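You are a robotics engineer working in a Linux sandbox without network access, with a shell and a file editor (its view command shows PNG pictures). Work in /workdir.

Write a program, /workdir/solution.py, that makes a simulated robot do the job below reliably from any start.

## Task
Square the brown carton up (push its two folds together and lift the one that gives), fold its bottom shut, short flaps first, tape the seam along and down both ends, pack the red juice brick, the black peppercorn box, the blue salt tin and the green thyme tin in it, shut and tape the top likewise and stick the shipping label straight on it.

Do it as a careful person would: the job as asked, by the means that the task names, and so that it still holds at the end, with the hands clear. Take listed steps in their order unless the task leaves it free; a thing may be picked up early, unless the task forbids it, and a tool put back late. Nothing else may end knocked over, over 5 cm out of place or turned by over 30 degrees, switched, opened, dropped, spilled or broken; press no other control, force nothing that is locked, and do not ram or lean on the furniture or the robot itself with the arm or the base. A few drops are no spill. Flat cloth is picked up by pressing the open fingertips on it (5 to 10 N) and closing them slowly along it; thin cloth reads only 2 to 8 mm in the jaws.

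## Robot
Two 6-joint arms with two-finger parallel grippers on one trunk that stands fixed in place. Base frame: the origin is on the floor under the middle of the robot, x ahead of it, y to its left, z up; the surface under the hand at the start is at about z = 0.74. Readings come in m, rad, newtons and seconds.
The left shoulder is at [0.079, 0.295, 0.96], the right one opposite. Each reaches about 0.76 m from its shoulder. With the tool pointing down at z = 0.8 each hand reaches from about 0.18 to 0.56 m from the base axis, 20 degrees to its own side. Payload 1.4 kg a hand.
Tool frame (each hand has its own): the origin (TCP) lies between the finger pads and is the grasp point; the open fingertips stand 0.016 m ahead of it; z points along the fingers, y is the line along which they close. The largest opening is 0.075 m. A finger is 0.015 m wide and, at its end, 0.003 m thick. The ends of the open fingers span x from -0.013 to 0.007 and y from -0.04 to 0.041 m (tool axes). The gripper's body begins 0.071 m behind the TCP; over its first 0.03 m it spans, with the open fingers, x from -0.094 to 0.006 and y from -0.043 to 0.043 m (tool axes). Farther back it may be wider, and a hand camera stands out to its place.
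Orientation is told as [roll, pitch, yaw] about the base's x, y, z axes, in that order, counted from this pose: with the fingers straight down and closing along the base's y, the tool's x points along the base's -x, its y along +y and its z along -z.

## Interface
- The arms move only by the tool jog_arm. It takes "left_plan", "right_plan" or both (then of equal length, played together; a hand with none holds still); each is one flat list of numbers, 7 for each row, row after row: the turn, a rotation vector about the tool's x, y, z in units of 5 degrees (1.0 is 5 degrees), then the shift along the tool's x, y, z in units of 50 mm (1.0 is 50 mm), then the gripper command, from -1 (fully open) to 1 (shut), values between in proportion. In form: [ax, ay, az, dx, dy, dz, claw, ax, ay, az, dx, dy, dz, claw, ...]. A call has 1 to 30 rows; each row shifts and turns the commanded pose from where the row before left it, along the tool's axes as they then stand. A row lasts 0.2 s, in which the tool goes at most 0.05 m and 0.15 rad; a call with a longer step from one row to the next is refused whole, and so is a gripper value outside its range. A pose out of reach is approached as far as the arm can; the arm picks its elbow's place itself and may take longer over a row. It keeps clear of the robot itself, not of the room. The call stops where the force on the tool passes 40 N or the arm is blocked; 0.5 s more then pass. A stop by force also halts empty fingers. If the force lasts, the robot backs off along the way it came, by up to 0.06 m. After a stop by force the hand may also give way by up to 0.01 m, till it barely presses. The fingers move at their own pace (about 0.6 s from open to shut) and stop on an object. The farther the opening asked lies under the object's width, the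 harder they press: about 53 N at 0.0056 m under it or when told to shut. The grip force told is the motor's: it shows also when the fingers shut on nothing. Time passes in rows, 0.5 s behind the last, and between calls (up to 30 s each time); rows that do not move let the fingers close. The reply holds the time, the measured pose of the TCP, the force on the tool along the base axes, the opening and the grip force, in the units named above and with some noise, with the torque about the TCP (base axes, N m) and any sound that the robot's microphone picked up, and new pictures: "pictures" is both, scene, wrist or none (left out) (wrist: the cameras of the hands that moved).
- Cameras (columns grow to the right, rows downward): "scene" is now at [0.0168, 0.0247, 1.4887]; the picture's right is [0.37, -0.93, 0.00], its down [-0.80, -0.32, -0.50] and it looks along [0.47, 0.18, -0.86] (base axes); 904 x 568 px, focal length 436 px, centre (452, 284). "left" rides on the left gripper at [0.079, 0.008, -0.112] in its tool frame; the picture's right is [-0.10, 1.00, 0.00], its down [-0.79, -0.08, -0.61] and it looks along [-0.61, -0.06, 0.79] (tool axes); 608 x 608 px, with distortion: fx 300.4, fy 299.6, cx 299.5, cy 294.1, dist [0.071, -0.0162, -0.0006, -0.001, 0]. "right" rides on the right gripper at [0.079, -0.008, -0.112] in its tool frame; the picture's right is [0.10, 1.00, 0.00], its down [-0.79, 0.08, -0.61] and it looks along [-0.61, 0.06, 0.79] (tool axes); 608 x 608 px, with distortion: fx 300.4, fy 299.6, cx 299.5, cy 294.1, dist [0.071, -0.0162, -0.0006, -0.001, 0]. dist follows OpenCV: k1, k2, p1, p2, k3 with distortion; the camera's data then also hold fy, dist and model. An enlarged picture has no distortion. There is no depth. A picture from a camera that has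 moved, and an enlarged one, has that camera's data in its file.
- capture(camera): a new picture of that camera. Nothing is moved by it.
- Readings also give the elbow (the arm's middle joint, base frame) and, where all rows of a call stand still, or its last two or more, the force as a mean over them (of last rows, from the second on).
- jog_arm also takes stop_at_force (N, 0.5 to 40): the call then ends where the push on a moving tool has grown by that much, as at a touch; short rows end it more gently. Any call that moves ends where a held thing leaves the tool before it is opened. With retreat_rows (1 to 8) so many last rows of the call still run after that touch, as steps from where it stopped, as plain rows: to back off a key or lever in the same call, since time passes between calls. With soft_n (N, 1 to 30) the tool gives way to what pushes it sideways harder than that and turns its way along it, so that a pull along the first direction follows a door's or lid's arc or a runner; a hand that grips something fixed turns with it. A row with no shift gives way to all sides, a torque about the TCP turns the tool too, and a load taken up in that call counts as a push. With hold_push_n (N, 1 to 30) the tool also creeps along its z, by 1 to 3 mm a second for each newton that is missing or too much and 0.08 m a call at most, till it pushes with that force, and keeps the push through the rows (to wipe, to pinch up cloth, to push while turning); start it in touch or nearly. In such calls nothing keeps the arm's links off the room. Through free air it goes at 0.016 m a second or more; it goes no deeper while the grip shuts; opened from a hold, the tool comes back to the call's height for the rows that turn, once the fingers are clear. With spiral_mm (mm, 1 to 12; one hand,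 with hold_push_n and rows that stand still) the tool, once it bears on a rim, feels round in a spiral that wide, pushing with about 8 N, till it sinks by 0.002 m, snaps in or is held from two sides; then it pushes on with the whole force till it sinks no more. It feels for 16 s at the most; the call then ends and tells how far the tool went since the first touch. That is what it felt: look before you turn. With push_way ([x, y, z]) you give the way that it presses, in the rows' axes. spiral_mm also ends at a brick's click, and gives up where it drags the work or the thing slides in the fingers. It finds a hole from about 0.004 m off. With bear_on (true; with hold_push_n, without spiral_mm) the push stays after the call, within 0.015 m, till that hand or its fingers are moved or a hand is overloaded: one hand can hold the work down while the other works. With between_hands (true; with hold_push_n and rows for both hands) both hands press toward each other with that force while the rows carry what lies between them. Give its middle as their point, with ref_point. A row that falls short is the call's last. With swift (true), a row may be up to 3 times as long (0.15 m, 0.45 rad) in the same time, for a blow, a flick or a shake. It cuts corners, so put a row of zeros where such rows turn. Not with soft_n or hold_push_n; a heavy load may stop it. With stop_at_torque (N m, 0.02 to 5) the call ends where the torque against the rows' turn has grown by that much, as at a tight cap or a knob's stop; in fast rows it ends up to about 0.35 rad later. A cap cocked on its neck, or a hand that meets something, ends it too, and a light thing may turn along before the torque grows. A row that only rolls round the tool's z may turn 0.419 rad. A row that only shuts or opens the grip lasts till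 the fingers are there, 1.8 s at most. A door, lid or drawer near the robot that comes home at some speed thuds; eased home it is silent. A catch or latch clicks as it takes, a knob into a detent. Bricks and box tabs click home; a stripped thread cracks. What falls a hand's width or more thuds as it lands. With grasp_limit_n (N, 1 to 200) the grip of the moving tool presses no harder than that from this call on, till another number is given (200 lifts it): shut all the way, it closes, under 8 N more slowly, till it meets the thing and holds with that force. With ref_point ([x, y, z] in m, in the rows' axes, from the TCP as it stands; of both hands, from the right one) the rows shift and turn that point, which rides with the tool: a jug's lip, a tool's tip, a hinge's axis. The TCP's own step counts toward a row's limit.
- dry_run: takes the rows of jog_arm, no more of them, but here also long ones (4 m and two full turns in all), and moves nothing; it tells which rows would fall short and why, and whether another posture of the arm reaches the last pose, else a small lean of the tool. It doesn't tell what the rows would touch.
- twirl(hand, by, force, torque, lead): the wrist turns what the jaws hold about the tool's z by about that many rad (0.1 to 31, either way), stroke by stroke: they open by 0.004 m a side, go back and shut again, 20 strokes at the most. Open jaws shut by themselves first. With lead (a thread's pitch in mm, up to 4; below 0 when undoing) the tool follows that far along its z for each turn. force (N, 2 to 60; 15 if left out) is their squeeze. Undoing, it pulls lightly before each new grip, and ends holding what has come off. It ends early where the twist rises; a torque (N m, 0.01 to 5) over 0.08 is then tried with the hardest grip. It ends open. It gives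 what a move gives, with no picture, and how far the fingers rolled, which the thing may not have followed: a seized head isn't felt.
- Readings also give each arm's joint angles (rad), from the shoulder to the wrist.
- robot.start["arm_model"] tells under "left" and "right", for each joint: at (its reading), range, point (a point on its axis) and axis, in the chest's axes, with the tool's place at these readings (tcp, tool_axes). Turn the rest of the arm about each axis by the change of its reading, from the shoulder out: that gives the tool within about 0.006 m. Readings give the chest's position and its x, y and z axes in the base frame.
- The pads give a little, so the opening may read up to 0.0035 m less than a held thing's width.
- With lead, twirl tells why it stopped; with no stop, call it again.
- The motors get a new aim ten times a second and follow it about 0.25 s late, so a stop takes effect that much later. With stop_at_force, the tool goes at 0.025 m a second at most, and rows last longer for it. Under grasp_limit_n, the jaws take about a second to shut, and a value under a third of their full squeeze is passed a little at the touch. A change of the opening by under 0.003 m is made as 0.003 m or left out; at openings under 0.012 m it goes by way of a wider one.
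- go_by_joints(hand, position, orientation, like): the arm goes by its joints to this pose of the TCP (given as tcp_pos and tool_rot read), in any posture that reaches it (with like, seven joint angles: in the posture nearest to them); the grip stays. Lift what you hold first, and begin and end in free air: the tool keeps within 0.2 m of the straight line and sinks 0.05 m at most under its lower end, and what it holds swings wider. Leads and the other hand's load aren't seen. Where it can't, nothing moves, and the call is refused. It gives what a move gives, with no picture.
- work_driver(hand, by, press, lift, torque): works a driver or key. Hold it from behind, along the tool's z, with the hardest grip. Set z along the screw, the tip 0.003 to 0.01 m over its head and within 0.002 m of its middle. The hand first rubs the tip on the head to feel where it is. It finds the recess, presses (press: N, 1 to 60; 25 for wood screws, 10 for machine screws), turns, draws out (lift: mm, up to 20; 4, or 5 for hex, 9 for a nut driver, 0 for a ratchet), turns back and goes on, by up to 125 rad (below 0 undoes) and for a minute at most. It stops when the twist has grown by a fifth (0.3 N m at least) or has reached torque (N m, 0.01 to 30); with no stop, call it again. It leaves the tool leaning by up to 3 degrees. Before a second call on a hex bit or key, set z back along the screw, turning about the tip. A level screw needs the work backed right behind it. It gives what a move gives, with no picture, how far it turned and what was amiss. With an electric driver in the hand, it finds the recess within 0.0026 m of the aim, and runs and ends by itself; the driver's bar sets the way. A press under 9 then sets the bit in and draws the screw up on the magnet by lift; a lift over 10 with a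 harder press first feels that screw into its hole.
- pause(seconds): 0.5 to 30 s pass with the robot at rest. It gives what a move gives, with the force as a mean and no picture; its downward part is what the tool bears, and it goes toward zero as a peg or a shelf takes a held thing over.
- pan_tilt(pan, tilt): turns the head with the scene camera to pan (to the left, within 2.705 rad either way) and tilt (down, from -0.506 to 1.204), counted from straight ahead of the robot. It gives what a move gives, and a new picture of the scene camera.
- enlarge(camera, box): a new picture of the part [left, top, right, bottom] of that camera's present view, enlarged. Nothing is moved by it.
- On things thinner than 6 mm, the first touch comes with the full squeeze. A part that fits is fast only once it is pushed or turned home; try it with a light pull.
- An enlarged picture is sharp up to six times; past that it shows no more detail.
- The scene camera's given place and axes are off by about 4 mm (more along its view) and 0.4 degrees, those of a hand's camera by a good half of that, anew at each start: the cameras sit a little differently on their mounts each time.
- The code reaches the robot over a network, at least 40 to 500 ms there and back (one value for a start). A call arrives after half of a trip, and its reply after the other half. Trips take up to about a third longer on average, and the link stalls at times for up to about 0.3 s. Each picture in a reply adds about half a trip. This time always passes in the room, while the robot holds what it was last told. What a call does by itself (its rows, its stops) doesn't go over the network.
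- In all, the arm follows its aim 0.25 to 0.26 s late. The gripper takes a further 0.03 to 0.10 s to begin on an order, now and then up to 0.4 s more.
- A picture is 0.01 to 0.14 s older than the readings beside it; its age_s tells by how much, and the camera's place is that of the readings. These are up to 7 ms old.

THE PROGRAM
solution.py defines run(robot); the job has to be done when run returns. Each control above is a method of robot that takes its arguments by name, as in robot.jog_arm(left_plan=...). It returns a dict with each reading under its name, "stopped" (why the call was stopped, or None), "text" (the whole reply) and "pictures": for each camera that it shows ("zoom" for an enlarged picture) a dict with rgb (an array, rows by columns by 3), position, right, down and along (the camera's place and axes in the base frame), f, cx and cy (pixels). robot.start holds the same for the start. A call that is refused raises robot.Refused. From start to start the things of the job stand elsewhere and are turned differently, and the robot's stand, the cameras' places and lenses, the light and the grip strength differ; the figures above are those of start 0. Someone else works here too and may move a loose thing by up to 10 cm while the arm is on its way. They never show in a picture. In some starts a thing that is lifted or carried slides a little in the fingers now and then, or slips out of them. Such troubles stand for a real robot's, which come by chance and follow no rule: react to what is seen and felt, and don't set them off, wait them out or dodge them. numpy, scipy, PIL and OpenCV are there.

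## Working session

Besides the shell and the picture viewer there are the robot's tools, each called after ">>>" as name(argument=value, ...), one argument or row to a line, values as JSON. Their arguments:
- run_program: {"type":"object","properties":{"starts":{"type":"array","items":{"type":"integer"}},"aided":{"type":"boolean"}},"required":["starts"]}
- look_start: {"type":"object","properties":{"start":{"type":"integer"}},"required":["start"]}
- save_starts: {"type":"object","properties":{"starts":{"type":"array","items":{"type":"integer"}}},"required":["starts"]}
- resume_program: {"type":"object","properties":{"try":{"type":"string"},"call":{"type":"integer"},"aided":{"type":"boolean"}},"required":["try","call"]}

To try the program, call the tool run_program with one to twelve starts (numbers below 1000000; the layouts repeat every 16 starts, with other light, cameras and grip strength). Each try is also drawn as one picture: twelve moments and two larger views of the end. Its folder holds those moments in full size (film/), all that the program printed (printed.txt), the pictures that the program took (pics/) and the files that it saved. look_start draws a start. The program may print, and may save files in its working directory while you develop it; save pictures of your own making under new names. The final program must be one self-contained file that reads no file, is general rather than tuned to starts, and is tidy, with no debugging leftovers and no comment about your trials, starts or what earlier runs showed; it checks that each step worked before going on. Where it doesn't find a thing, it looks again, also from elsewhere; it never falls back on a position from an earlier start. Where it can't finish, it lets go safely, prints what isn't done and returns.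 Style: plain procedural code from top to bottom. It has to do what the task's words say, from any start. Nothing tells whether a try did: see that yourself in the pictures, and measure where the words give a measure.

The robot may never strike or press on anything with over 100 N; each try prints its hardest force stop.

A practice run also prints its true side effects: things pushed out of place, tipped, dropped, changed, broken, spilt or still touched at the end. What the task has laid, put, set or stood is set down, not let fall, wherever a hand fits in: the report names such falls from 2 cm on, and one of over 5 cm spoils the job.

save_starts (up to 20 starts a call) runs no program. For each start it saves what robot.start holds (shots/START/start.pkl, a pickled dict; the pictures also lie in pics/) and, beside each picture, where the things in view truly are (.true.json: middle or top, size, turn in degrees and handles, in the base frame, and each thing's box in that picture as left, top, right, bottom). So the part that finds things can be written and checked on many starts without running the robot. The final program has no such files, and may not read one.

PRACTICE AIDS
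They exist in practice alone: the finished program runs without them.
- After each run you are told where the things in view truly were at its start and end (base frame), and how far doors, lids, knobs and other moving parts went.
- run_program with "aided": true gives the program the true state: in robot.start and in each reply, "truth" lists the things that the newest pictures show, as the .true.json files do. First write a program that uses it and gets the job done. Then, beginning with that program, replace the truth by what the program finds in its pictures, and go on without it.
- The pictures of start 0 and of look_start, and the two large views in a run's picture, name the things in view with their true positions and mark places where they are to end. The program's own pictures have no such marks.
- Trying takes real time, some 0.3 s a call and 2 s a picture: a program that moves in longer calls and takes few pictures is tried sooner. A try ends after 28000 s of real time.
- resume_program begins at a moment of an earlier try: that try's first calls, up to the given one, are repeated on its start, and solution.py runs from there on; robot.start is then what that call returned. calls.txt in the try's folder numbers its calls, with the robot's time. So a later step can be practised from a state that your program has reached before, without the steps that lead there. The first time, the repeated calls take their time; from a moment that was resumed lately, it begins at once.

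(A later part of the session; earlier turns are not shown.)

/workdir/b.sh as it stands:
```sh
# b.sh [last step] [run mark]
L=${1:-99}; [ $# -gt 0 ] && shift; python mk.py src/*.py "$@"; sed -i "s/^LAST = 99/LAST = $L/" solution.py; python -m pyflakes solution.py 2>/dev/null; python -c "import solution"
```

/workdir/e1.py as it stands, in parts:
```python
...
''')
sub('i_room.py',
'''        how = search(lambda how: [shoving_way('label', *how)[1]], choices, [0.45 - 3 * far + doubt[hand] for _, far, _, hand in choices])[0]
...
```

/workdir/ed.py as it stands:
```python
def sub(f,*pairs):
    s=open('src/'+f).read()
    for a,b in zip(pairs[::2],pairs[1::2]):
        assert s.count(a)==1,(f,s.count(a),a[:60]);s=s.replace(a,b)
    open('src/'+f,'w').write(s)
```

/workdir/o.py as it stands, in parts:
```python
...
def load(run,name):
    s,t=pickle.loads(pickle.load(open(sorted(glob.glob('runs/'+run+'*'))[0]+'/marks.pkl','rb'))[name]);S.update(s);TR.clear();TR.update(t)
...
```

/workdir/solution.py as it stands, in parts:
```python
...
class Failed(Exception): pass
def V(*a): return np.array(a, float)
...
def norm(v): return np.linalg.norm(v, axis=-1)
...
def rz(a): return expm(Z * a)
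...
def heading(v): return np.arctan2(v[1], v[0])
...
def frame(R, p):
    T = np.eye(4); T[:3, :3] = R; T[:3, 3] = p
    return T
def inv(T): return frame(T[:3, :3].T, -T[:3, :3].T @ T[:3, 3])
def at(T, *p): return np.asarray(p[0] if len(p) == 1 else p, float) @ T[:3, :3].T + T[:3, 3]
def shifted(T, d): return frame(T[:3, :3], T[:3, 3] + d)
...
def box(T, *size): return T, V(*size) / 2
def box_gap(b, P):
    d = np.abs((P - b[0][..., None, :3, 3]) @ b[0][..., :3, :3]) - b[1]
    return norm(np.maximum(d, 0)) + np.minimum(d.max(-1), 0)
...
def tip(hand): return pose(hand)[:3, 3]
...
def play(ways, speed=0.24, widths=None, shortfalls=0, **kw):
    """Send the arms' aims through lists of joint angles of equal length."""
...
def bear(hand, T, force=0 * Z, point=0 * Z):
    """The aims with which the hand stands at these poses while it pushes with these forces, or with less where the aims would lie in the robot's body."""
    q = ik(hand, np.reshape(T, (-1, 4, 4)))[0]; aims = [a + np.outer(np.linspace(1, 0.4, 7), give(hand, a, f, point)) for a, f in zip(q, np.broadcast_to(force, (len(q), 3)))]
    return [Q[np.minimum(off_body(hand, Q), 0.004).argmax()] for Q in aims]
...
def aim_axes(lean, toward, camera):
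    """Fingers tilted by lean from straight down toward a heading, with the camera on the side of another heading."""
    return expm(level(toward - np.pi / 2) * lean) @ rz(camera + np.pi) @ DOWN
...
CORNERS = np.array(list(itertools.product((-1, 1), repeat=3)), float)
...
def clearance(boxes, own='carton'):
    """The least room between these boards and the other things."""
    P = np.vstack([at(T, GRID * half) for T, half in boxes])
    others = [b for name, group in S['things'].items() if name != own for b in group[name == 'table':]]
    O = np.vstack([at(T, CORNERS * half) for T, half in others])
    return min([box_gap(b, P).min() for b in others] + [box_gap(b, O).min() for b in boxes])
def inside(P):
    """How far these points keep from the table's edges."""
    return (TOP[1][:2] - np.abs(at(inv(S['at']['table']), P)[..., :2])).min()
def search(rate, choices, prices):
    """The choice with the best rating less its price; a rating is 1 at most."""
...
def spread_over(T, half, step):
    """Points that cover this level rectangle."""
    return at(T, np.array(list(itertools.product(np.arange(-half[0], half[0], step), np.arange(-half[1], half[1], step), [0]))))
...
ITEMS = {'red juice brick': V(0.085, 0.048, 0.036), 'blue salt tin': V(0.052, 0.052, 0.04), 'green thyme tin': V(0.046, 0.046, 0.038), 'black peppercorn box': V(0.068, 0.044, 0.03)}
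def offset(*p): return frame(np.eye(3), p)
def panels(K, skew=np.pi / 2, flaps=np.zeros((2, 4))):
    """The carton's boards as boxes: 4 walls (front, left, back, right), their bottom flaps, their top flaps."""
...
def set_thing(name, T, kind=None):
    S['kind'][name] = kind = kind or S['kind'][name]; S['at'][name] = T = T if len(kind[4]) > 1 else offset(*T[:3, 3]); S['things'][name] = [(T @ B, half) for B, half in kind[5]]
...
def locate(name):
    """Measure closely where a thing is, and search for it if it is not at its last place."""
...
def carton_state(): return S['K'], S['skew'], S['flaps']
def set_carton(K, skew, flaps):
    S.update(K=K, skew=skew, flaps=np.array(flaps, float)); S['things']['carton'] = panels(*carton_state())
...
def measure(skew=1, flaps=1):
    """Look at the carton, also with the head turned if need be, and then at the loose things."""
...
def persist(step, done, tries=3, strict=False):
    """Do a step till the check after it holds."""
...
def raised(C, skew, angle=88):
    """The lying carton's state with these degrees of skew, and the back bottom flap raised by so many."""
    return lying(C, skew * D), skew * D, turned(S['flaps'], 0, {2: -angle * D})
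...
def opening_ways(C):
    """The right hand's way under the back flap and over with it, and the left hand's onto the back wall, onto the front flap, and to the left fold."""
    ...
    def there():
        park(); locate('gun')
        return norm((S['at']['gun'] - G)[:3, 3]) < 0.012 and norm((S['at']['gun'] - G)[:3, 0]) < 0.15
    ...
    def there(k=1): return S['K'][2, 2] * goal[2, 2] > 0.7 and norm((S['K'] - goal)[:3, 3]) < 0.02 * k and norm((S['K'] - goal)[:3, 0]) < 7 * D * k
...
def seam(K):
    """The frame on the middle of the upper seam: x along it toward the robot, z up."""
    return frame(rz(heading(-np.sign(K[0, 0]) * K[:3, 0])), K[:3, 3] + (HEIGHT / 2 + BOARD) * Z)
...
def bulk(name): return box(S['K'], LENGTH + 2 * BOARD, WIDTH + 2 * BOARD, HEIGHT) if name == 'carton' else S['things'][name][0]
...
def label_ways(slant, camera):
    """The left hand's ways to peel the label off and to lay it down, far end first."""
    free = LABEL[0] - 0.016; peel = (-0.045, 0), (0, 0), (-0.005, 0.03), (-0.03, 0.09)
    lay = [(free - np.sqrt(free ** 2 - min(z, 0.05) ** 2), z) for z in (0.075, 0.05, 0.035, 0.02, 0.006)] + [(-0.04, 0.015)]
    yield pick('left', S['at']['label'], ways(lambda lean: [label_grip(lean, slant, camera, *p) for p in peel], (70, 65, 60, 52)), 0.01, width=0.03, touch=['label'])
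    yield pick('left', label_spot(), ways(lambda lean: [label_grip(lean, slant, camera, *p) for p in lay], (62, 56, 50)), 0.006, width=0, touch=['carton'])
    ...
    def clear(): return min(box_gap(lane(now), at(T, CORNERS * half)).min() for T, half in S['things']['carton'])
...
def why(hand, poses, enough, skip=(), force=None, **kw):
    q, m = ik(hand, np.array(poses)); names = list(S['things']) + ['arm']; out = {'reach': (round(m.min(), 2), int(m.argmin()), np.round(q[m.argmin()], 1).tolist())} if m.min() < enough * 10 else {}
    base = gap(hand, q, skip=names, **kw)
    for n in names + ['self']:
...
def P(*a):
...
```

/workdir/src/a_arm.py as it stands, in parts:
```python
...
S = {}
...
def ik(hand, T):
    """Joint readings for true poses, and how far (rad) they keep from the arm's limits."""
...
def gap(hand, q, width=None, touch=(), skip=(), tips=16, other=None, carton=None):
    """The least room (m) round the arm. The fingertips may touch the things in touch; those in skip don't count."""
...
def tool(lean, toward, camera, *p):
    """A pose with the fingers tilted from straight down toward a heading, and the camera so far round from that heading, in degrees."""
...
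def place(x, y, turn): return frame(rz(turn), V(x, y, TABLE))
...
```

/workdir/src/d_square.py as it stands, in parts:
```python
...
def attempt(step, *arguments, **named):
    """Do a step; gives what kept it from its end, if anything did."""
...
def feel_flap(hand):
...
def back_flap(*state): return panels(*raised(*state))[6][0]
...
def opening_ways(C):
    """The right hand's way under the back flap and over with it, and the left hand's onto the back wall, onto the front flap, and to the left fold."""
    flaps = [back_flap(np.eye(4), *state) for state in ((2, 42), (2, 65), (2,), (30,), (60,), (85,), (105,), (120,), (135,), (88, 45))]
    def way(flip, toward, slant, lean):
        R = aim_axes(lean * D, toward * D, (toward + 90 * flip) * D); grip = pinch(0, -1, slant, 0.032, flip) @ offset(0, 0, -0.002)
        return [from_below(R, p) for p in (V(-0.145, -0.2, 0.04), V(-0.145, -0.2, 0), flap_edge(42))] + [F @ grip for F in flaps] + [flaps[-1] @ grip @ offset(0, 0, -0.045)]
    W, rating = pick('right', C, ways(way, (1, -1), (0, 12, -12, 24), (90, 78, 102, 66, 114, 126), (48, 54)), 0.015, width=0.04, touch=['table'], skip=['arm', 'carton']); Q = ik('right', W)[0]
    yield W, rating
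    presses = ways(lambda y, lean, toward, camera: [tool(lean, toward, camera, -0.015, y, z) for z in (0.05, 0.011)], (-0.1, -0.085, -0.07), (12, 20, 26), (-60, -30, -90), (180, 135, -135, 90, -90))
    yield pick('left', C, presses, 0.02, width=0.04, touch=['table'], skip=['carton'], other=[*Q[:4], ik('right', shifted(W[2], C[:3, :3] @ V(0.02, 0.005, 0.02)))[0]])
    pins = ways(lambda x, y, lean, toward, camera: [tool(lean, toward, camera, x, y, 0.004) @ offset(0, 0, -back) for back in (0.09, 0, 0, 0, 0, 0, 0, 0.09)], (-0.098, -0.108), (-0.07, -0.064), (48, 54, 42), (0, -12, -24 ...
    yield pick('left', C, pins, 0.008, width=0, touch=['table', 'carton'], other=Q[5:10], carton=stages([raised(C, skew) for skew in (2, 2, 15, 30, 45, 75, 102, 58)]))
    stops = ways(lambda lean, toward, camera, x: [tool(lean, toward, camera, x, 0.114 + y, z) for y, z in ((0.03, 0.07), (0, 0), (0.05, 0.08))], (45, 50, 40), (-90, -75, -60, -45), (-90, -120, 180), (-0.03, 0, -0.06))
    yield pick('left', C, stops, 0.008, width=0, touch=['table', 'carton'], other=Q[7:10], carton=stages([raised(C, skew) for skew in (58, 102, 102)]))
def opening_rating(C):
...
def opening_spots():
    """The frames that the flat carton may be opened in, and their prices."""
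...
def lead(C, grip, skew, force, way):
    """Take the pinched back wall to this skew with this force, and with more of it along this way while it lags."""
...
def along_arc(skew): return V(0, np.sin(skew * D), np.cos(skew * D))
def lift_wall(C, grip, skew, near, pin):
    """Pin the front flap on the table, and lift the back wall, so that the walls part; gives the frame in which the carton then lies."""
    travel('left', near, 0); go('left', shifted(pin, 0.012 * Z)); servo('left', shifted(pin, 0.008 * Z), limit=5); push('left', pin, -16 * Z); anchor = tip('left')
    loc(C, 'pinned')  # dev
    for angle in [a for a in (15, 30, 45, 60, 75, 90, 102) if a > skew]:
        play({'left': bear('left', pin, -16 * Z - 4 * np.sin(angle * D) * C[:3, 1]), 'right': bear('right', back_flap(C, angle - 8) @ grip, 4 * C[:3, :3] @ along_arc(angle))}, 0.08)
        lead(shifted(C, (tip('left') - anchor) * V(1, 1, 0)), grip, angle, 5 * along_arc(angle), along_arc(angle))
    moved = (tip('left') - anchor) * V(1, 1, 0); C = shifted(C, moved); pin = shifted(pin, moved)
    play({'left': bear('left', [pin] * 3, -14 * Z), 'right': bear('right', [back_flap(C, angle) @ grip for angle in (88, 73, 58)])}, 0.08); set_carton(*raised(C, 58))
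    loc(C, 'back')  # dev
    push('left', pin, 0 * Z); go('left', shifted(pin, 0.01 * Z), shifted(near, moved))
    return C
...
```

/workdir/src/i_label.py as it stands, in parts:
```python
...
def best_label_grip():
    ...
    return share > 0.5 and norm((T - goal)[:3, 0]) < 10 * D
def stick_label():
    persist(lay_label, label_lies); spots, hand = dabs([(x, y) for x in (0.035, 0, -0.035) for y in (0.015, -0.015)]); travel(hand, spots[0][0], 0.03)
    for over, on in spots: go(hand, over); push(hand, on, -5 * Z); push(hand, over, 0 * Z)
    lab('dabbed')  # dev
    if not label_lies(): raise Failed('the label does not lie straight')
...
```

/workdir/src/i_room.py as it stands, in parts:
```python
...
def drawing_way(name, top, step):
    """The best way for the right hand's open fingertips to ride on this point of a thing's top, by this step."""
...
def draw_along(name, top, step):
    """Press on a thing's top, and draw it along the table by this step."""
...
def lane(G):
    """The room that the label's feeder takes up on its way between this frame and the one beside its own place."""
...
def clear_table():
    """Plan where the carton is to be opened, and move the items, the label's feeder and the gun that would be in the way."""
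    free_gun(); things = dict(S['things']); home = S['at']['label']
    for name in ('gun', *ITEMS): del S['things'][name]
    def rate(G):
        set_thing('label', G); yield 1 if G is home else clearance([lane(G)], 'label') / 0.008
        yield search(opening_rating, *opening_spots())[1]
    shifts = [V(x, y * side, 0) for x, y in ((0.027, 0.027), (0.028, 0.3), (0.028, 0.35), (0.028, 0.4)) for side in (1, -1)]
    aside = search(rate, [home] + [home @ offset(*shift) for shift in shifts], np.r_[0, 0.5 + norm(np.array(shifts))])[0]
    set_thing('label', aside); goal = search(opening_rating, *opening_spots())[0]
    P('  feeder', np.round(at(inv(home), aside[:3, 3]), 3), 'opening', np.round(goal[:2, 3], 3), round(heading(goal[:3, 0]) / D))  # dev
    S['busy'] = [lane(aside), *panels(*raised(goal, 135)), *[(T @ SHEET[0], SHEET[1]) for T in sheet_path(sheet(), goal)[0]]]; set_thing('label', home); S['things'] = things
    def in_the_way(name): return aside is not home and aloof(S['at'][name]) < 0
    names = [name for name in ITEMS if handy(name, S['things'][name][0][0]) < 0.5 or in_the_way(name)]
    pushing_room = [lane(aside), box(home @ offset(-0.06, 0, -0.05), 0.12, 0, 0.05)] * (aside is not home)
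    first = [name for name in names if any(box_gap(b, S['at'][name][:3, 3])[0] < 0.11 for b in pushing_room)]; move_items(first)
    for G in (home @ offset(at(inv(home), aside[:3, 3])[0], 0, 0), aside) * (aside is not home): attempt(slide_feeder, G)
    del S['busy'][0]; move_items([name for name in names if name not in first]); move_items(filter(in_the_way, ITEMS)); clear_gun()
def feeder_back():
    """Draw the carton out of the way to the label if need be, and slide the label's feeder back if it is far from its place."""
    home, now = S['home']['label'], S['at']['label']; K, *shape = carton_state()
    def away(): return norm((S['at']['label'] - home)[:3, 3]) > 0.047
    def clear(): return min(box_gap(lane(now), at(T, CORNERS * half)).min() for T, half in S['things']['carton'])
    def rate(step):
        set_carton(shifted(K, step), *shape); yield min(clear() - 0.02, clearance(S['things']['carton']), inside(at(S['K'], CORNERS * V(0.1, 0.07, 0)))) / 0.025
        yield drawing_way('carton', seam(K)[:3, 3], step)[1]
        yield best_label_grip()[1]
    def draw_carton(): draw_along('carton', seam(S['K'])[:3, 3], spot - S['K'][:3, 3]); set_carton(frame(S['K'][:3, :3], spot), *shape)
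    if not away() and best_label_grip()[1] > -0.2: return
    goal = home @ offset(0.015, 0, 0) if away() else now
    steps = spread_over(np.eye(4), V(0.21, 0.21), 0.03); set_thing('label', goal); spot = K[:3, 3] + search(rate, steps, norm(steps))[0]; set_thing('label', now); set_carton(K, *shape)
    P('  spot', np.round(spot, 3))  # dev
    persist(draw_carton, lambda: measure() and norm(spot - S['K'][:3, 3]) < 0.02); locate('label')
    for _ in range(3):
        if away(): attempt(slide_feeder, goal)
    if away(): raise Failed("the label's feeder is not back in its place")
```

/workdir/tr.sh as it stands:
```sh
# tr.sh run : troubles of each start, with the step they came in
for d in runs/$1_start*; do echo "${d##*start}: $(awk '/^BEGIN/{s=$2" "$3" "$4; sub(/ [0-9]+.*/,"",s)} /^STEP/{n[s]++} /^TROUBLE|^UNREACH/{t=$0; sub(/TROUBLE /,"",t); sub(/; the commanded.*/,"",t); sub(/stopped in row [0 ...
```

View /workdir/runs/123_start297/film.png

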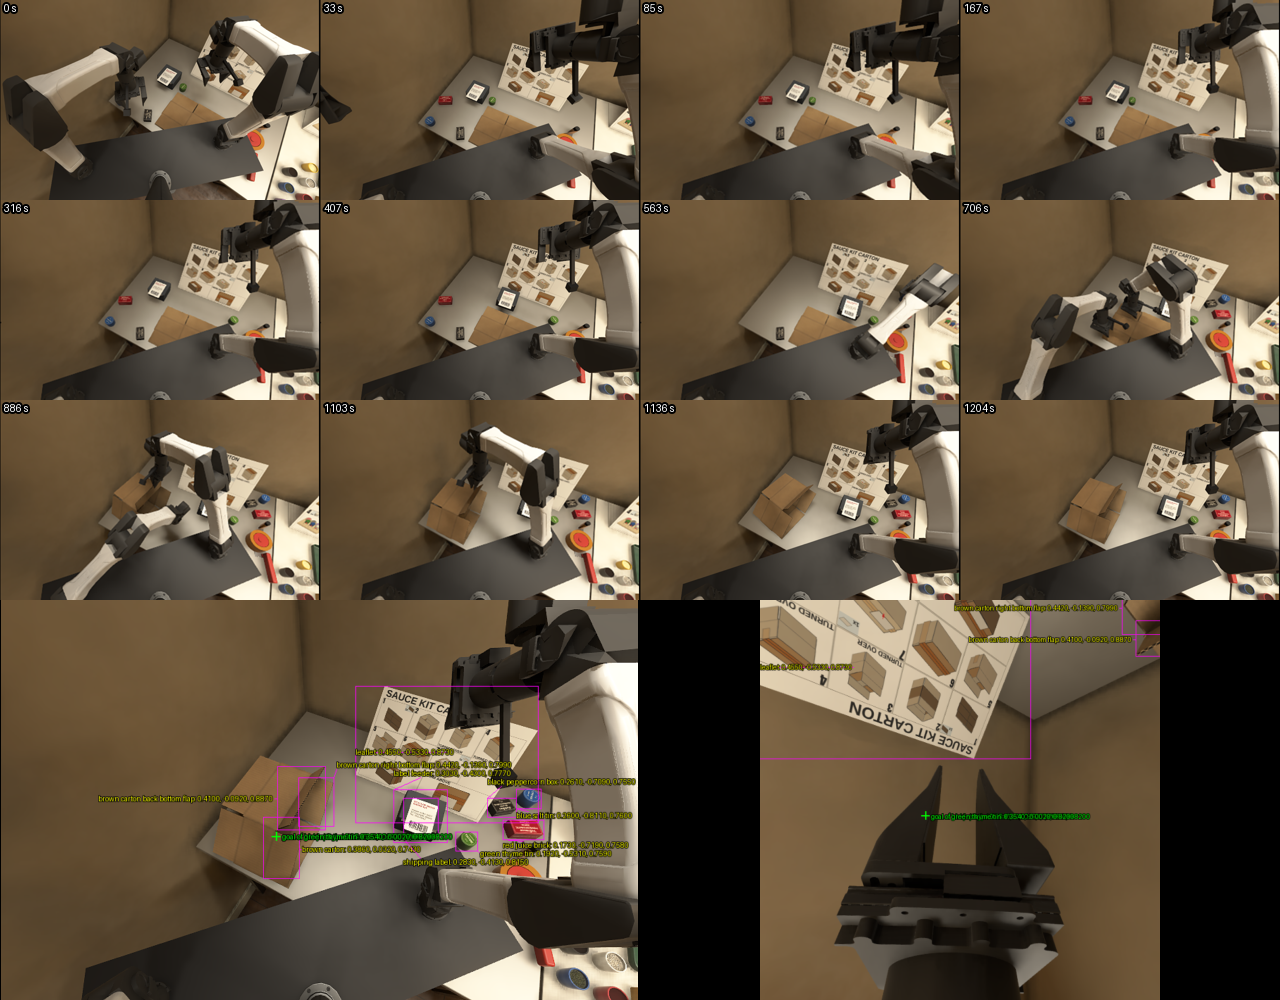

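```bash
cd /workdir && cat > t2.py <<'EOF'
import pickle, sys, glob, numpy as np
import solution as s
from solution import *
M = pickle.load(open('runs/123_start297/marks.pkl', 'rb')); st, tr = pickle.loads(M['s2']); S.clear(); S.update(st); S['quiet'] = True; S['last'] = {}
for C in (place(0.42,-0.005,32*D), place(0.42,-0.055,24*D), place(0.48,-0.03,0)):
  for how in ((-0.098,-0.064,42,-24,90),(-0.098,-0.064,42,-12,90),(-0.098,-0.07,42,-24,90),(-0.098,-0.07,48,-24,90),(-0.108,-0.07,48,0,90),(-0.108,-0.064,42,-12,90)):
    x,y,lean,toward,cam = how
    q = ik('left', np.array([C @ tool(lean, toward, cam, x, y, 0.004)]))[0]
    print(how, [int(1e3*gap('left', q, width=0, touch=['table','carton'], skip=['arm','table','plate'], carton=panels(*raised(C, a)))[0]) for a in (15,30,45,52,60,68,75,90,102)])
EOF
python t2.py; sed -n '/^def gap/,/^def /p;/^def balls/,/^def /p' src/a_arm.py; grep -n "BALLS\|^HAND" src/a_arm.py | cut -c1-330
```

```text
(-0.098, -0.064, 42, -24, 90) [18, 20, 19, 9, 3, 5, 14, 15, 9]
(-0.098, -0.064, 42, -12, 90) [11, 11, 11, 11, 11, 11, 11, 5, 1]
(-0.098, -0.07, 42, -24, 90) [21, 25, 15, 6, 3, 8, 18, 11, 7]
(-0.098, -0.07, 48, -24, 90) [20, 26, 19, 14, 12, 16, 22, 15, 11]
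(-0.108, -0.07, 48, 0, 90) [-17, -17, -17, -17, -17, -17, -17, -17, -17]
(-0.108, -0.064, 42, -12, 90) [-1, -1, -1, -1, -1, -1, -1, -1, -1]
(-0.098, -0.064, 42, -24, 90) [18, 20, 19, 9, 3, 5, 14, 15, 9]
(-0.098, -0.064, 42, -12, 90) [-1, -1, -1, -1, -1, -1, -1, -1, -1]
(-0.098, -0.07, 42, -24, 90) [21, 25, 15, 6, 3, 8, 18, 11, 7]
(-0.098, -0.07, 48, -24, 90) [18, 18, 18, 14, 12, 16, 18, 15, 11]
(-0.108, -0.07, 48, 0, 90) [-15, -15, -15, -15, -15, -15, -15, -15, -15]
(-0.108, -0.064, 42, -12, 90) [-1, -1, -1, -1, -1, -1, -1, -1, -1]
(-0.098, -0.064, 42, -24, 90) [18, 20, 19, 9, 3, 5, 14, 15, 9]
(-0.098, -0.064, 42, -12, 90) [24, 28, 29, 25, 20, 15, 13, 5, 1]
(-0.098, -0.07, 42, -24, 90) [21, 25, 15, 6, 3, 8, 18, 11, 7]
(-0.098, -0.07, 48, -24, 90) [16, 16, 16, 14, 12, 16, 16, 15, 11]
(-0.108, -0.07, 48, 0, 90) [28, 27, 22, 19, 16, 12, 10, 8, 10]
(-0.108, -0.064, 42, -12, 90) [29, 32, 34, 31, 27, 24, 20, 14, 11]
def balls(hand, q, width=None, fix=None):
    T, arm = links(hand, q, fix)
    b = hand_balls(S['width'][hand] if width is None else width, S['held'][hand] if fix is None else RAIL)
    return np.concatenate([b[:, :3] @ np.swapaxes(T[..., :3, :3], -1, -2) + T[..., None, :3, 3], arm], -2), np.r_[b[:, 3], ARM_RADII]
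def carry(hand, T, b): S['held'][hand] = None if b is None else np.column_stack([at(T, b[:, :3]), b[:, 3]])
def gap(hand, q, width=None, touch=(), skip=(), tips=16, other=None, carton=None):
    """The least room (m) round the arm. The fingertips may touch the things in touch; those in skip don't count."""
    P, r = balls(hand, q, width); least = np.full(P.shape[:-2], 1.0)
    for name, boxes in {**S['things'], **({'carton': carton} if carton else {})}.items():
        if name in skip: continue
        k = tips if name in touch else 0
        for b in boxes: least = np.minimum(least, (box_gap(b, P[..., k:, :]) - r[k:]).min(-1))
    if 'arm' not in skip:
        O, o = balls(OTHER[hand], np.reshape([joints(OTHER[hand]), S['aim'][OTHER[hand]]] if other is None else other, (-1, 6))); O, o = O.reshape(-1, 3), np.tile(o, len(O))
        d2 = dot(P, P)[..., None] + dot(O, O) - 2 * P @ O.T
        least = np.minimum(least, (np.sqrt(np.maximum(d2, 0)) - r[:, None] - o).min((-1, -2)) - S['apart'])
    n = len(r) - len(ARM_RADII)
    own = norm(P[..., :n, None, :] - P[..., None, n:n + 3, :]) - r[:n, None] - 0.05; shoulders = norm(P[..., :n, None, :] - np.array(list(BASE.values()))) - r[:n, None] - 0.068
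    body = off_body(hand, q, width)
    return np.min([least, own.min((-1, -2)), shoulders.min((-1, -2)), body, 3 * body - 0.012], 0)
def jacobian(hand, q, point=V(0, 0, 0)):
6:HANDS = ('left', 'right')
```

```bash
cd /workdir && cat > e2.py <<'EOF'
from ed import sub
sub('d_square.py',
"for back in (0.09, 0, 0, 0, 0, 0, 0, 0.09)]", "for back in (0.08, 0, 0, 0, 0, 0, 0, 0, 0.08)]",
"for skew in (2, 2, 15, 30, 45, 75, 102, 58)]", "for skew in (2, 2, 15, 30, 45, 60, 75, 102, 58)]",
"""        lead(shifted(C, (tip('left') - anchor) * V(1, 1, 0)), grip, angle, 5 * along_arc(angle), along_arc(angle))
""", """        trouble = attempt(lead, shifted(C, (tip('left') - anchor) * V(1, 1, 0)), grip, angle, 5 * along_arc(angle), along_arc(angle))
        if trouble and angle < 75: raise Failed(trouble)
        if trouble: feel_flap('right'); break
""",
"""    play({'left': bear('left', [pin] * 3, -14 * Z), 'right': bear('right', [back_flap(C, angle) @ grip for angle in (88, 73, 58)])}, 0.08)""",
"""    play({'left': bear('left', [pin] * 3, -14 * Z), 'right': bear('right', [back_flap(C, a) @ grip for a in np.linspace(angle - 14, 58, 3)])}, 0.08)""")
EOF
python e2.py; sh b.sh; cat > t3.py <<'EOF'
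import pickle, sys, glob, numpy as np
import solution as s
from solution import *
M = pickle.load(open('runs/%s/marks.pkl' % sys.argv[1], 'rb')); st, tr = pickle.loads(M['s1']); S.clear(); S.update(st); S['quiet'] = True; S['last'] = {}
s.joints = lambda hand: S['aim'][hand]
home = S['at']['label']
for name in ('gun', *ITEMS): del S['things'][name]
if sys.argv[2] == 'a':
  for x, y in ((0,0),(0,0.03),(0,0.044),(0.015,0.027),(0.015,0.04),(0.027,0.027),(0,0.08),(0,0.12)):
    set_thing('label', home @ offset(x, y, 0)); G, r = search(opening_rating, *opening_spots())
    print((x, y), np.round(G[:2,3],3), round(heading(G[:3,0])/D), np.round(list(opening_rating(G)),2), flush=True)
else:
  axis = home[:3,0]; force = 11.5*axis+3.5*Z; G, half = bulk('label')
  behind = G[:3, 3] - half[2] * Z - axis * (half[0] + 0.005)
  for pitch in (65,55,45,30):
    for cam in (0,180):
      out=[]
      for h in (0.5,0.7,1,1.35):
        R = rz(heading(axis)) @ aim_axes(pitch * D, 0, cam * D); T = frame(R, behind + h*half[2]*Z)
        out.append(why('right', [shifted(T,-0.035*axis),T], 0.006, width=0.06, skip=['label','arm'], touch=['carton'], tips=8, carton=S['things']['label']+S['things']['carton']))
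      print(pitch, cam, out)
  S['things']['carton'] = []
  for x,y in ((0,0),(0.02,0.03),(0.03,0.03),(0.04,0.03),(0.04,0),(0.05,0),(0,0.044),(0,0.12)):
    set_thing('label', home @ offset(x, y, 0)); del S['things']['label'][2:]
    print((x,y), max((round(next(label_ways(sl, c))[1],2), sl, c) for sl in range(-45,46,5) for c in (90,-90)))
EOF
OMP_NUM_THREADS=1 python t3.py 123_start306 a > /tmp/a.txt 2>&1 & OMP_NUM_THREADS=1 python t3.py 123_start306 b 2>&1 | cut -c1-420; wait; cat /tmp/a.txt
```

```text
65 0 ["{'reach': ((-0.3), 1, [0.5, 1.2, 1.6, -0.4, -1.0, -2.4]), 'table': ((-0.032), 0), 'carton': ((0.004), 0)}", "{'reach': ((-0.3), 1, [0.5, 1.1, 1.6, -0.4, -1.0, -2.4]), 'table': ((-0.024), 0), 'carton': ((0.002), 0)}", "{'reach': ((-0.3), 1, [0.5, 1.1, 1.7, -0.4, -1.0, -2.4]), 'table': ((-0.013), 0), 'carton': ((0.002), 0)}", "{'reach': ((-0.3), 1, [0.5, 1.1, 1.7, -0.3, -1.0, -2.4]), 'table': ((0.0), 0), 'carton
65 180 ["{'table': ((-0.02), 0), 'carton': ((-0.01), 1)}", "{'table': ((-0.012), 0), 'carton': ((-0.003), 1)}", "{'table': ((-0.001), 0), 'carton': ((-0.003), 1)}", "{'carton': ((0.002), 1)}"]
55 0 ["{'reach': ((-0.18), 1, [0.5, 1.1, 1.6, -0.1, -0.8, -2.2]), 'table': ((-0.013), 1), 'carton': ((0.002), 0)}", "{'reach': ((-0.18), 1, [0.5, 1.1, 1.6, -0.1, -0.8, -2.2]), 'table': ((-0.005), 1), 'carton': ((0.006), 0)}", "{'reach': ((-0.18), 1, [0.5, 1.0, 1.6, -0.1, -0.8, -2.2]), 'table': ((0.006), 1), 'carton': ((0.005), 1)}", "{'reach': ((-0.18), 1, [0.5, 1.0, 1.6, -0.0, -0.8, -2.2]), 'carton': ((-0.0), 1)}"]
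55 180 ["{'carton': ((-0.006), 1)}", "{'carton': ((-0.007), 1)}", "{'carton': ((-0.005), 1)}", "{'carton': ((-0.0), 1)}"]
45 0 ["{'reach': ((-0.12), 1, [0.4, 1.0, 1.5, 0.1, -0.7, -2.2])}", "{'reach': ((-0.12), 1, [0.4, 1.0, 1.5, 0.1, -0.7, -2.2]), 'carton': ((0.005), 1)}", "{'reach': ((-0.12), 1, [0.4, 1.0, 1.5, 0.2, -0.7, -2.2]), 'carton': ((-0.002), 1)}", "{'reach': ((-0.12), 1, [0.4, 0.9, 1.6, 0.2, -0.7, -2.2]), 'carton': ((-0.005), 1)}"]
45 180 ["{'carton': ((-0.004), 1)}", "{'carton': ((-0.009), 1)}", "{'carton': ((-0.005), 1)}", "{'carton': ((-0.005), 1)}"]
30 0 ["{'reach': ((-0.09), 1, [0.4, 1.0, 1.4, 0.4, -0.4, -2.2]), 'carton': ((-0.001), 1)}", "{'reach': ((-0.09), 1, [0.4, 1.0, 1.4, 0.5, -0.4, -2.2]), 'carton': ((-0.004), 1)}", "{'reach': ((-0.09), 1, [0.4, 0.9, 1.4, 0.5, -0.4, -2.2]), 'carton': ((-0.004), 1)}", "{'reach': ((-0.1), 1, [0.4, 0.9, 1.4, 0.5, -0.4, -2.2]), 'carton': ((-0.005), 1)}"]
30 180 ["{'carton': ((-0.008), 1)}", "{'carton': ((-0.006), 1)}", "{'carton': ((-0.006), 0)}", "{'carton': ((-0.005), 1)}"]
(0, 0) (np.float64(1.0), 30, -90)
(0.02, 0.03) (np.float64(1.0), 35, -90)
(0.03, 0.03) (np.float64(1.0), 30, -90)
(0.04, 0.03) (np.float64(1.0), 20, -90)
(0.04, 0) (np.float64(1.0), 15, -90)
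(0.05, 0) (np.float64(0.39), 10, -90)
(0, 0.044) (np.float64(1.0), 35, -90)
(0, 0.12) (np.float64(1.0), 40, -90)
(0, 0) [ 0.48 -0.08] -8 [-0.02  0.12  0.1   0.32  0.36  1.    1.  ]
(0, 0.03) [ 0.44 -0.13] 8 [0.52 1.2  0.68 1.   0.91 0.41 1.  ]
(0, 0.044) [ 0.44  -0.105] 8 [0.96 2.23 0.88 0.99 1.   0.64 1.  ]
(0.015, 0.027) [ 0.46 -0.13] 0 [0.87 1.05 1.05 0.75 0.9  1.   1.  ]
(0.015, 0.04) [ 0.46 -0.13] 0 [1.29 1.16 1.41 0.75 0.9  1.   1.  ]
(0.027, 0.027) [ 0.46 -0.13] 0 [1.29 1.85 1.51 0.75 0.9  1.   1.  ]
(0, 0.08) [ 0.46  -0.105] 8 [1.38 1.41 1.41 1.   1.   1.   1.  ]
(0, 0.12) [ 0.48 -0.08] 8 [1.75 1.16 1.75 1.   1.   1.   1.  ]
```

```bash
cd /workdir && sh tr.sh 123 1200 | grep "^295\|^296\|^312\|^328" | cut -c1-1200; grep -h "  feeder \[" runs/12[0-3]_start*/log.txt | cut -c1-32 | sort | uniq -c; for f in runs/11[4-9]_start*/log.txt runs/12[0-3]_start*/log.txt; do s=${f%/log.txt}; s=${s#*start}; echo -n "$((s%16)):$(grep -m1 'opening spot' $f | awk '{print $NF}') "; done; echo; sed -n '715,745p' runs/123_start295/log.txt | grep -v chose | cut -c1-170
```

```text
295: [folding the bottom] 471:(left hand): the arm was blocked| 478:(left hand): the arm was blocked| [taping the bottom] 587:the hands cannot reach that| 732:(left hand): the force on the tool passed its limit | [folding the top] 1408:(left hand): the arm was blocked| 
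296: [making room] 855:(right hand): the held thing left the tool| [squaring the carton] 1086:the flap is not in the hand| [taping the bottom] 1583:the hands cannot reach that| [packing] 2139:the hands cannot reach that| [putting the feeder] 2803:(right hand): the force on the tool passed its limit| 
312: [making room] 614:(right hand): the arm was blocked (hand on something| 660:(right hand): the arm was blocked (hand on something| [taping the top] 2198:the hands cannot reach that| [putting the feeder] 2494:(right hand): the force on the tool passed its limit| 
328: [making room] 644:(right hand): the arm was blocked (hand on something| 695:(right hand): the arm was blocked (hand on something| 753:(right hand): the arm was blocked (hand on something| [squaring the carton] 1094:(right hand): the arm was blocked| [packing] 2086:the black peppercorn box is not in the hand| 
      1   feeder [ 0. -0.  0.] opening [
      6   feeder [ 0.028 -0.35   0.   ] 
     10   feeder [ 0.028 -0.4    0.   ] 
      8   feeder [0. 0. 0.] opening [ 0.
      3   feeder [0. 0. 0.] opening [0.4
      1   feeder [0. 0. 0.] opening [0.5
      7   feeder [0.027 0.027 0.   ] ope
2:0.0 8: 9: 2: 8: 9: 2:0.97 8:0.97 9: 4:1 5:1 6:1 8: 9: 2: 8: 9: 0:0.97 1:1 2: 3:1 7:0.88 8: 9: 10:0.99 11:1 2:0.99 8:0.87 9:0.89 2:0.92 8: 9:0.97 2:1.0 12:1 13:0.97 14:0.88 15:1 2:0.89 8:0.86 9:0.95 2: 8: 9:0.9 8:0.87 9: 0:0.99 2:0.99 3:1 5:0.62 8:0.79 9:0.98 11:1 2:0.99 8: 9:1 8: 9:0.78 8: 1:1 2: 4:1 6:1 8:1 9:1 2: 8:0.84 9:1 2:0.93 8:1 9:1 2:0.96 7:0.83 8:0.86 9:0.86 10:1 12:1 13:1 14:1 15:1 2:0.99 8:0.94 8:0.91 
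   T  ([0.381, -0.119, 0.869], -23.0, 90) bbf:90 fbf:90 lbf:90 lw:89 rbf:90
#410 t=689.7 r p=[0.2488 0.0363 1.0871] F=[ 1.8  4.  -5.5] o=0.0218 heard: rip
  roller [0.075 0.002 0.007] [0.073 0.    0.007] 46 [ 0.1 -0.6 -6. ] [-1.  -1.7 -6.2] L [ 0.265 -0.305  0.282] ['heard: rip']
   T  ([0.381, -0.119, 0.869], -23.0, 90) bbf:90 fbf:90 lbf:90 lw:89 rbf:90
#411 t=691.2 r p=[0.221  0.0498 1.0748] F=[ 0.9  3.6 -4.3] o=0.0218
  roller [0.089 0.    0.008] [0.089 0.    0.007] 52 [-0.8 -1.7 -6. ] [-0.8 -1.7 -5.4] L [ 0.265 -0.305  0.281] []
   T  ([0.381, -0.119, 0.869], -23.0, 90) bbf:90 fbf:90 lbf:90 lw:89 rbf:90
#412 t=692.0 r p=[0.215  0.0518 1.0737] F=[ 0.1  2.8 -4.2] o=0.0218 heard: rip
  roller [0.095 0.001 0.008] [0.097 0.    0.008] 52 [-1.2 -2.  -6. ] [ 0.1 -0.7 -4.7] L [ 0.265 -0.305  0.281] ['heard: rip']
   T  ([0.381, -0.119, 0.869], -23.0, 90) bbf:90 fbf:90 lbf:90 lw:89 rbf:90
#413 t=695.1 l p=[ 0.4314 -0.0336  0.9658] F=[ 0.5 -0.9 -1.6] o=0.0504
#414 t=696.3 l p=[ 0.4305 -0.0346  0.9313] F=[ 1.9 -2.1 -2.2] o=0.0504 stopped in row 2 (left hand): the force on the tool passed its limit at 40 N (the readings are from
!! stopped in row 2 (left hand): the force on the tool passed its limit at 40 N (the readings are from after the stop); the commanded pose is now the measured one (array(
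   ft [-7.4, 5.5, -3.2] [0.5, 0.0, -0.1]
TROUBLE stopped in row 2 (left hand): the force on the tool passed its limit at 40 N (the readings are from after the stop); the commanded pose is now the measured one
sync left [-0.1 -0.  -0.1] 697.2 t: 697.2
left_tcp_pos: [0.4281, -0.0207, 0.9476]
left_tool_rot: [0.014, -0.279, -0.899]
left_ft_force: [5.9, -4.1, 1.7]
left_moment: [0.04, 0.03, -0.0
sync right [-0.5  0.4 -3.3] 698.0 t: 698.0
left_tcp_pos: [0.4282, -0.0204, 0.9473]
left_tool_rot: [0.012, -0.279, -0.899]
left_ft_force: [0.0, 0.5, -0.1]
left_moment: [0.01, -0.03, -0.
#417 t=699.5 l p=[ 0.4309 -0.0339  0.9316] F=[ 0. -0. -0.] o=0.0624
#418 t=701.0 l p=[ 0.4189 -0.0202  0.9748] F=[-0.8  0.7  3.9] o=0.0624
```

```bash
cd /workdir && sed -n '722,730p' runs/123_start295/log.txt | grep "chose" | cut -c1-200; sed -n '745,900p' runs/123_start295/log.txt | grep "TROUBLE\|STEP\|tape shows\|measured\|snap\|gun " | cut -c1-150 | head -14; for r in 296 312; do awk '/BEGIN putting the feeder/{f=1} f&&/TROUBLE/{print p3; print p2; print p1; print; exit} /^#/{p3=p2;p2=p1;p1=$0}' runs/123_start$r/log.txt | cut -c1-150; done; sed -n '/BEGIN putting the feeder/,/TROUBLE/p' runs/123_start312/log.txt | grep "chose\|shove\|spot" | tail -4 | cut -c1-150;  sed -n '335,352p' runs/123_start306/log.txt | grep -v "^ *[lT] " | cut -c1-170
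```

```text
  chose right [] 0.012 {}
  chose left [0.07, 0, 20, 180, 180] 0.015 {}
  chose left [-0.01, -0.018, 20, 150, 180] 0.0042 {'reach': ((0.07), 0, [-0.7, 0.9, 0.5, 1.4, -0.0, 0.2]), 'arm': ((0.004), 1)}
#420 t=710.6 r p=[ 0.3537 -0.425   1.0473] F=[ 1.8 -0.2 -1.6] o=0.0218 heard: snap
  == measured 0.83 front wall err [ 1. -1. -1.] K [ 0.412 -0.049  0.868] long axis 157.4 skew 89.1 [[90, 90, 85, 90], [1, -1, 0, 0]]
STEP placed_step 433 731
  at gun 0.67 [ 0.226 -0.472  0.769] 15 err [3 1 0] 2.4
  at gun 0.78 [ 0.226 -0.475  0.769] 14 err [ 3 -2  0] 1.1
   gun lifted off (array([-2.,  2., -1.]), 0, 1) F [-3.1 -0.2  1.6] o 0.0218
#1378 t=2269.7 r p=[ 0.3238 -0.4191  0.7724] F=[11.3 11.3  1.7] o=0.0598
#1379 t=2270.5 r p=[ 0.3312 -0.4092  0.7791] F=[9.6 9.6 2.5] o=0.0598
#1380 t=2272.2 r p=[ 0.3389 -0.3928  0.7703] F=[15.  14.1 -0.4] o=0.0598 stopped in row 5 (right hand): the force on the tool passed its limit at 40 N
TROUBLE stopped in row 5 (right hand): the force on the tool passed its limit at 40 N (the readings are from after the stop); the commanded pose is no
#1169 t=1959.5 r p=[ 0.312  -0.3991  0.7737] F=[11.8 11.3  1.3] o=0.0598
#1170 t=1960.3 r p=[ 0.3186 -0.3905  0.7807] F=[9.9 9.8 1.8] o=0.0598
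#1171 t=1961.5 r p=[ 0.3191 -0.3856  0.7746] F=[ 22.8  20.1 -11.7] o=0.0598 stopped in row 4 (right hand): the force on the tool passed its limit at 4
TROUBLE stopped in row 4 (right hand): the force on the tool passed its limit at 40 N (the readings are from after the stop); the commanded pose is no
  spot [0.435 0.049 0.795]
  chose right [20, 0, 180] 0.01 {}
  chose right [30, 15, 0, 1] 0.0024 {}
  shove label right [0.073 0.131 0.   ] 0.6
#249 t=403.4 r p=[ 0.3649 -0.3158  0.7947] F=[7. 3. 3.] o=0.0408
#250 t=404.2 r p=[ 0.3653 -0.3155  0.7951] F=[9.  4.2 2.5] o=0.0408
#251 t=405.2 r p=[ 0.375  -0.3113  0.8062] F=[8.1 3.  4.3] o=0.0408
#252 t=406.0 r p=[ 0.3756 -0.3113  0.8062] F=[7.9 1.8 6.2] o=0.0411
#253 t=407.0 r p=[ 0.3748 -0.3121  0.8058] F=[10.4  2.6  4.9] o=0.0408
#254 t=407.9 r p=[ 0.3742 -0.3128  0.8061] F=[9.6 2.2 1.9] o=0.0405
#255 t=409.7 r p=[ 0.3703 -0.3174  0.7811] F=[22.4  9.3 -8.9] o=0.0401 stopped in row 5 (left hand): the force on the tool passed its limit at 40 N (the readings are from
!! stopped in row 5 (left hand): the force on the tool passed its limit at 40 N (the readings are from after the stop); the commanded pose is now the measured one (array(
   ft [1.1, -1.4, 0.4] [1.6, -0.2, -5.0]
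TROUBLE stopped in row 5 (left hand): the force on the tool passed its limit at 40 N (the readings are from after the stop); the commanded pose is now the measured one
```

```bash
cd /workdir && cat > e3.py <<'EOF'
from ed import sub
import re
sub('i_room.py',
"for x, y in ((0.027, 0.027), (0.028, 0.3),", "for x, y in ((0, 0.044), (0.028, 0.3),",
"np.r_[0, 0.5 + norm(np.array(shifts))]", "np.r_[0, 0.35 + 1.4 * norm(np.array(shifts))]",
"""    pushing_room = [lane(aside), box(home @ offset(-0.06, 0, -0.05), 0.12, 0, 0.05)] * (aside is not home)
""", """    ahead = at(inv(home), aside[:3, 3])[0]; pushing_room = [lane(aside)] * (aside is not home) + [box(home @ offset(-0.06, 0, -0.05), 0.12, 0, 0.05)] * int(ahead > 0.01)
""",
"for G in (home @ offset(at(inv(home), aside[:3, 3])[0], 0, 0), aside) *", "for G in (home @ offset(ahead, 0, 0), aside) *")
p='src/i_room.py'; t=open(p).read(); t=t[:t.index('def feeder_back')]+'''def make_way(goal):
    """Draw the shut carton to where the label's feeder can slide into this frame, and the label can be taken from there."""
    now = S['at']['label']; K, *shape = carton_state()
    def clear(): return min(box_gap(lane(now), at(T, CORNERS * half)).min() for T, half in S['things']['carton'])
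    def rate(step):
        set_carton(shifted(K, step), *shape); yield min(clear() - 0.02, clearance(S['things']['carton']), inside(at(S['K'], CORNERS * V(0.1, 0.07, 0)))) / 0.025
        yield drawing_way('carton', seam(K)[:3, 3], step)[1]
        yield best_label_grip()[1]
    def draw_carton(): draw_along('carton', seam(S['K'])[:3, 3], spot - S['K'][:3, 3]); set_carton(frame(S['K'][:3, :3], spot), *shape)
    steps = spread_over(np.eye(4), V(0.21, 0.21), 0.03); set_thing('label', goal); spot = K[:3, 3] + search(rate, steps, norm(steps))[0]; set_thing('label', now); set_carton(K, *shape)
    P('  spot', np.round(spot, 3))  # dev
    if norm(spot - K[:3, 3]) > 0.01: persist(draw_carton, lambda: measure() and norm(spot - S['K'][:3, 3]) < 0.02)
    locate('label')
def feeder_back():
    """Slide the label's feeder back if it is far from its place."""
    def away(): return norm((S['at']['label'] - S['home']['label'])[:3, 3]) > 0.048
    goal = S['home']['label'] @ offset(0.015, 0, 0)
    if away(): make_way(goal)
    for _ in range(3):
        if away(): attempt(slide_feeder, goal)
    if away(): raise Failed("the label's feeder is not back in its place")
'''
open(p,'w').write(t)
sub('i_label.py', """def stick_label():
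    persist(""", """def stick_label():
    if best_label_grip()[1] < -0.2: attempt(make_way, S['at']['label'])
    persist(""")
EOF
python e3.py; sh b.sh; cat > t4.py <<'EOF'
import pickle, sys, glob, numpy as np
import solution as s
from solution import *
s.joints = lambda hand: S['aim'][hand]
for run in sys.argv[1:]:
    M = pickle.load(open('runs/%s/marks.pkl' % run, 'rb')); st, tr = pickle.loads(M['s2']); S.clear(); S.update(st); S['quiet'] = True; S['last'] = {}
    G, r = search(opening_rating, *opening_spots()); W = list(opening_ways(G))[2][0]
    print(run, np.round(G[:2,3],3), round(heading(G[:3,0])/D), np.round(list(opening_rating(G)),2), np.round(at(inv(G), W[1][:3,3]),3), np.round(G[:3,:3].T@W[1][:3,2],2), flush=True)
EOF
export OMP_NUM_THREADS=1; python t4.py 123_start{297,312,295,298,300} > /tmp/a.txt 2>&1 & python t4.py 122_start{249,248} 123_start{301,302,303}; wait; cat /tmp/a.txt
```

```text
122_start249 [ 0.42  -0.055] 24 [2.17 1.71 4.28 1.   1.   0.84 1.  ] [-0.108 -0.07   0.004] [ 0.61 -0.27 -0.74]
122_start248 [ 0.42  -0.055] 24 [2.22 1.7  4.25 1.   1.   1.   1.  ] [-0.108 -0.064  0.004] [ 0.61 -0.27 -0.74]
123_start301 [ 0.46  -0.105] 8 [2.53 2.19 6.17 1.   1.   1.   1.  ] [-0.108 -0.07   0.004] [ 0.61 -0.27 -0.74]
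123_start302 [ 0.48 -0.03] 16 [1.1  1.18 2.53 1.   1.   1.   1.  ] [-0.098 -0.07   0.004] [ 0.68 -0.3  -0.67]
123_start303 [ 0.48  -0.005] 16 [2.33 1.73 4.97 1.   1.   1.   1.  ] [-0.098 -0.07   0.004] [ 0.68 -0.3  -0.67]
123_start297 [ 0.42  -0.005] 32 [2.49 0.93 2.53 1.   1.   0.58 1.  ] [-0.108 -0.064  0.004] [ 0.61 -0.27 -0.74]
123_start312 [ 0.42  -0.005] 32 [2.5  0.94 2.55 1.   1.   0.73 1.  ] [-0.098 -0.07   0.004] [ 0.68 -0.3  -0.67]
123_start295 [ 0.42  -0.055] 24 [0.98 1.91 1.23 0.83 1.   1.   1.  ] [-0.108 -0.07   0.004] [ 0.61 -0.27 -0.74]
123_start298 [ 0.5   -0.105] 0 [1.28 1.53 1.53 1.   1.   1.   1.  ] [-0.098 -0.07   0.004] [ 0.68 -0.3  -0.67]
123_start300 [0.48 0.02] 8 [1.51 1.15 2.7  1.   1.   1.   1.  ] [-0.108 -0.07   0.004] [ 0.74  0.   -0.67]
```

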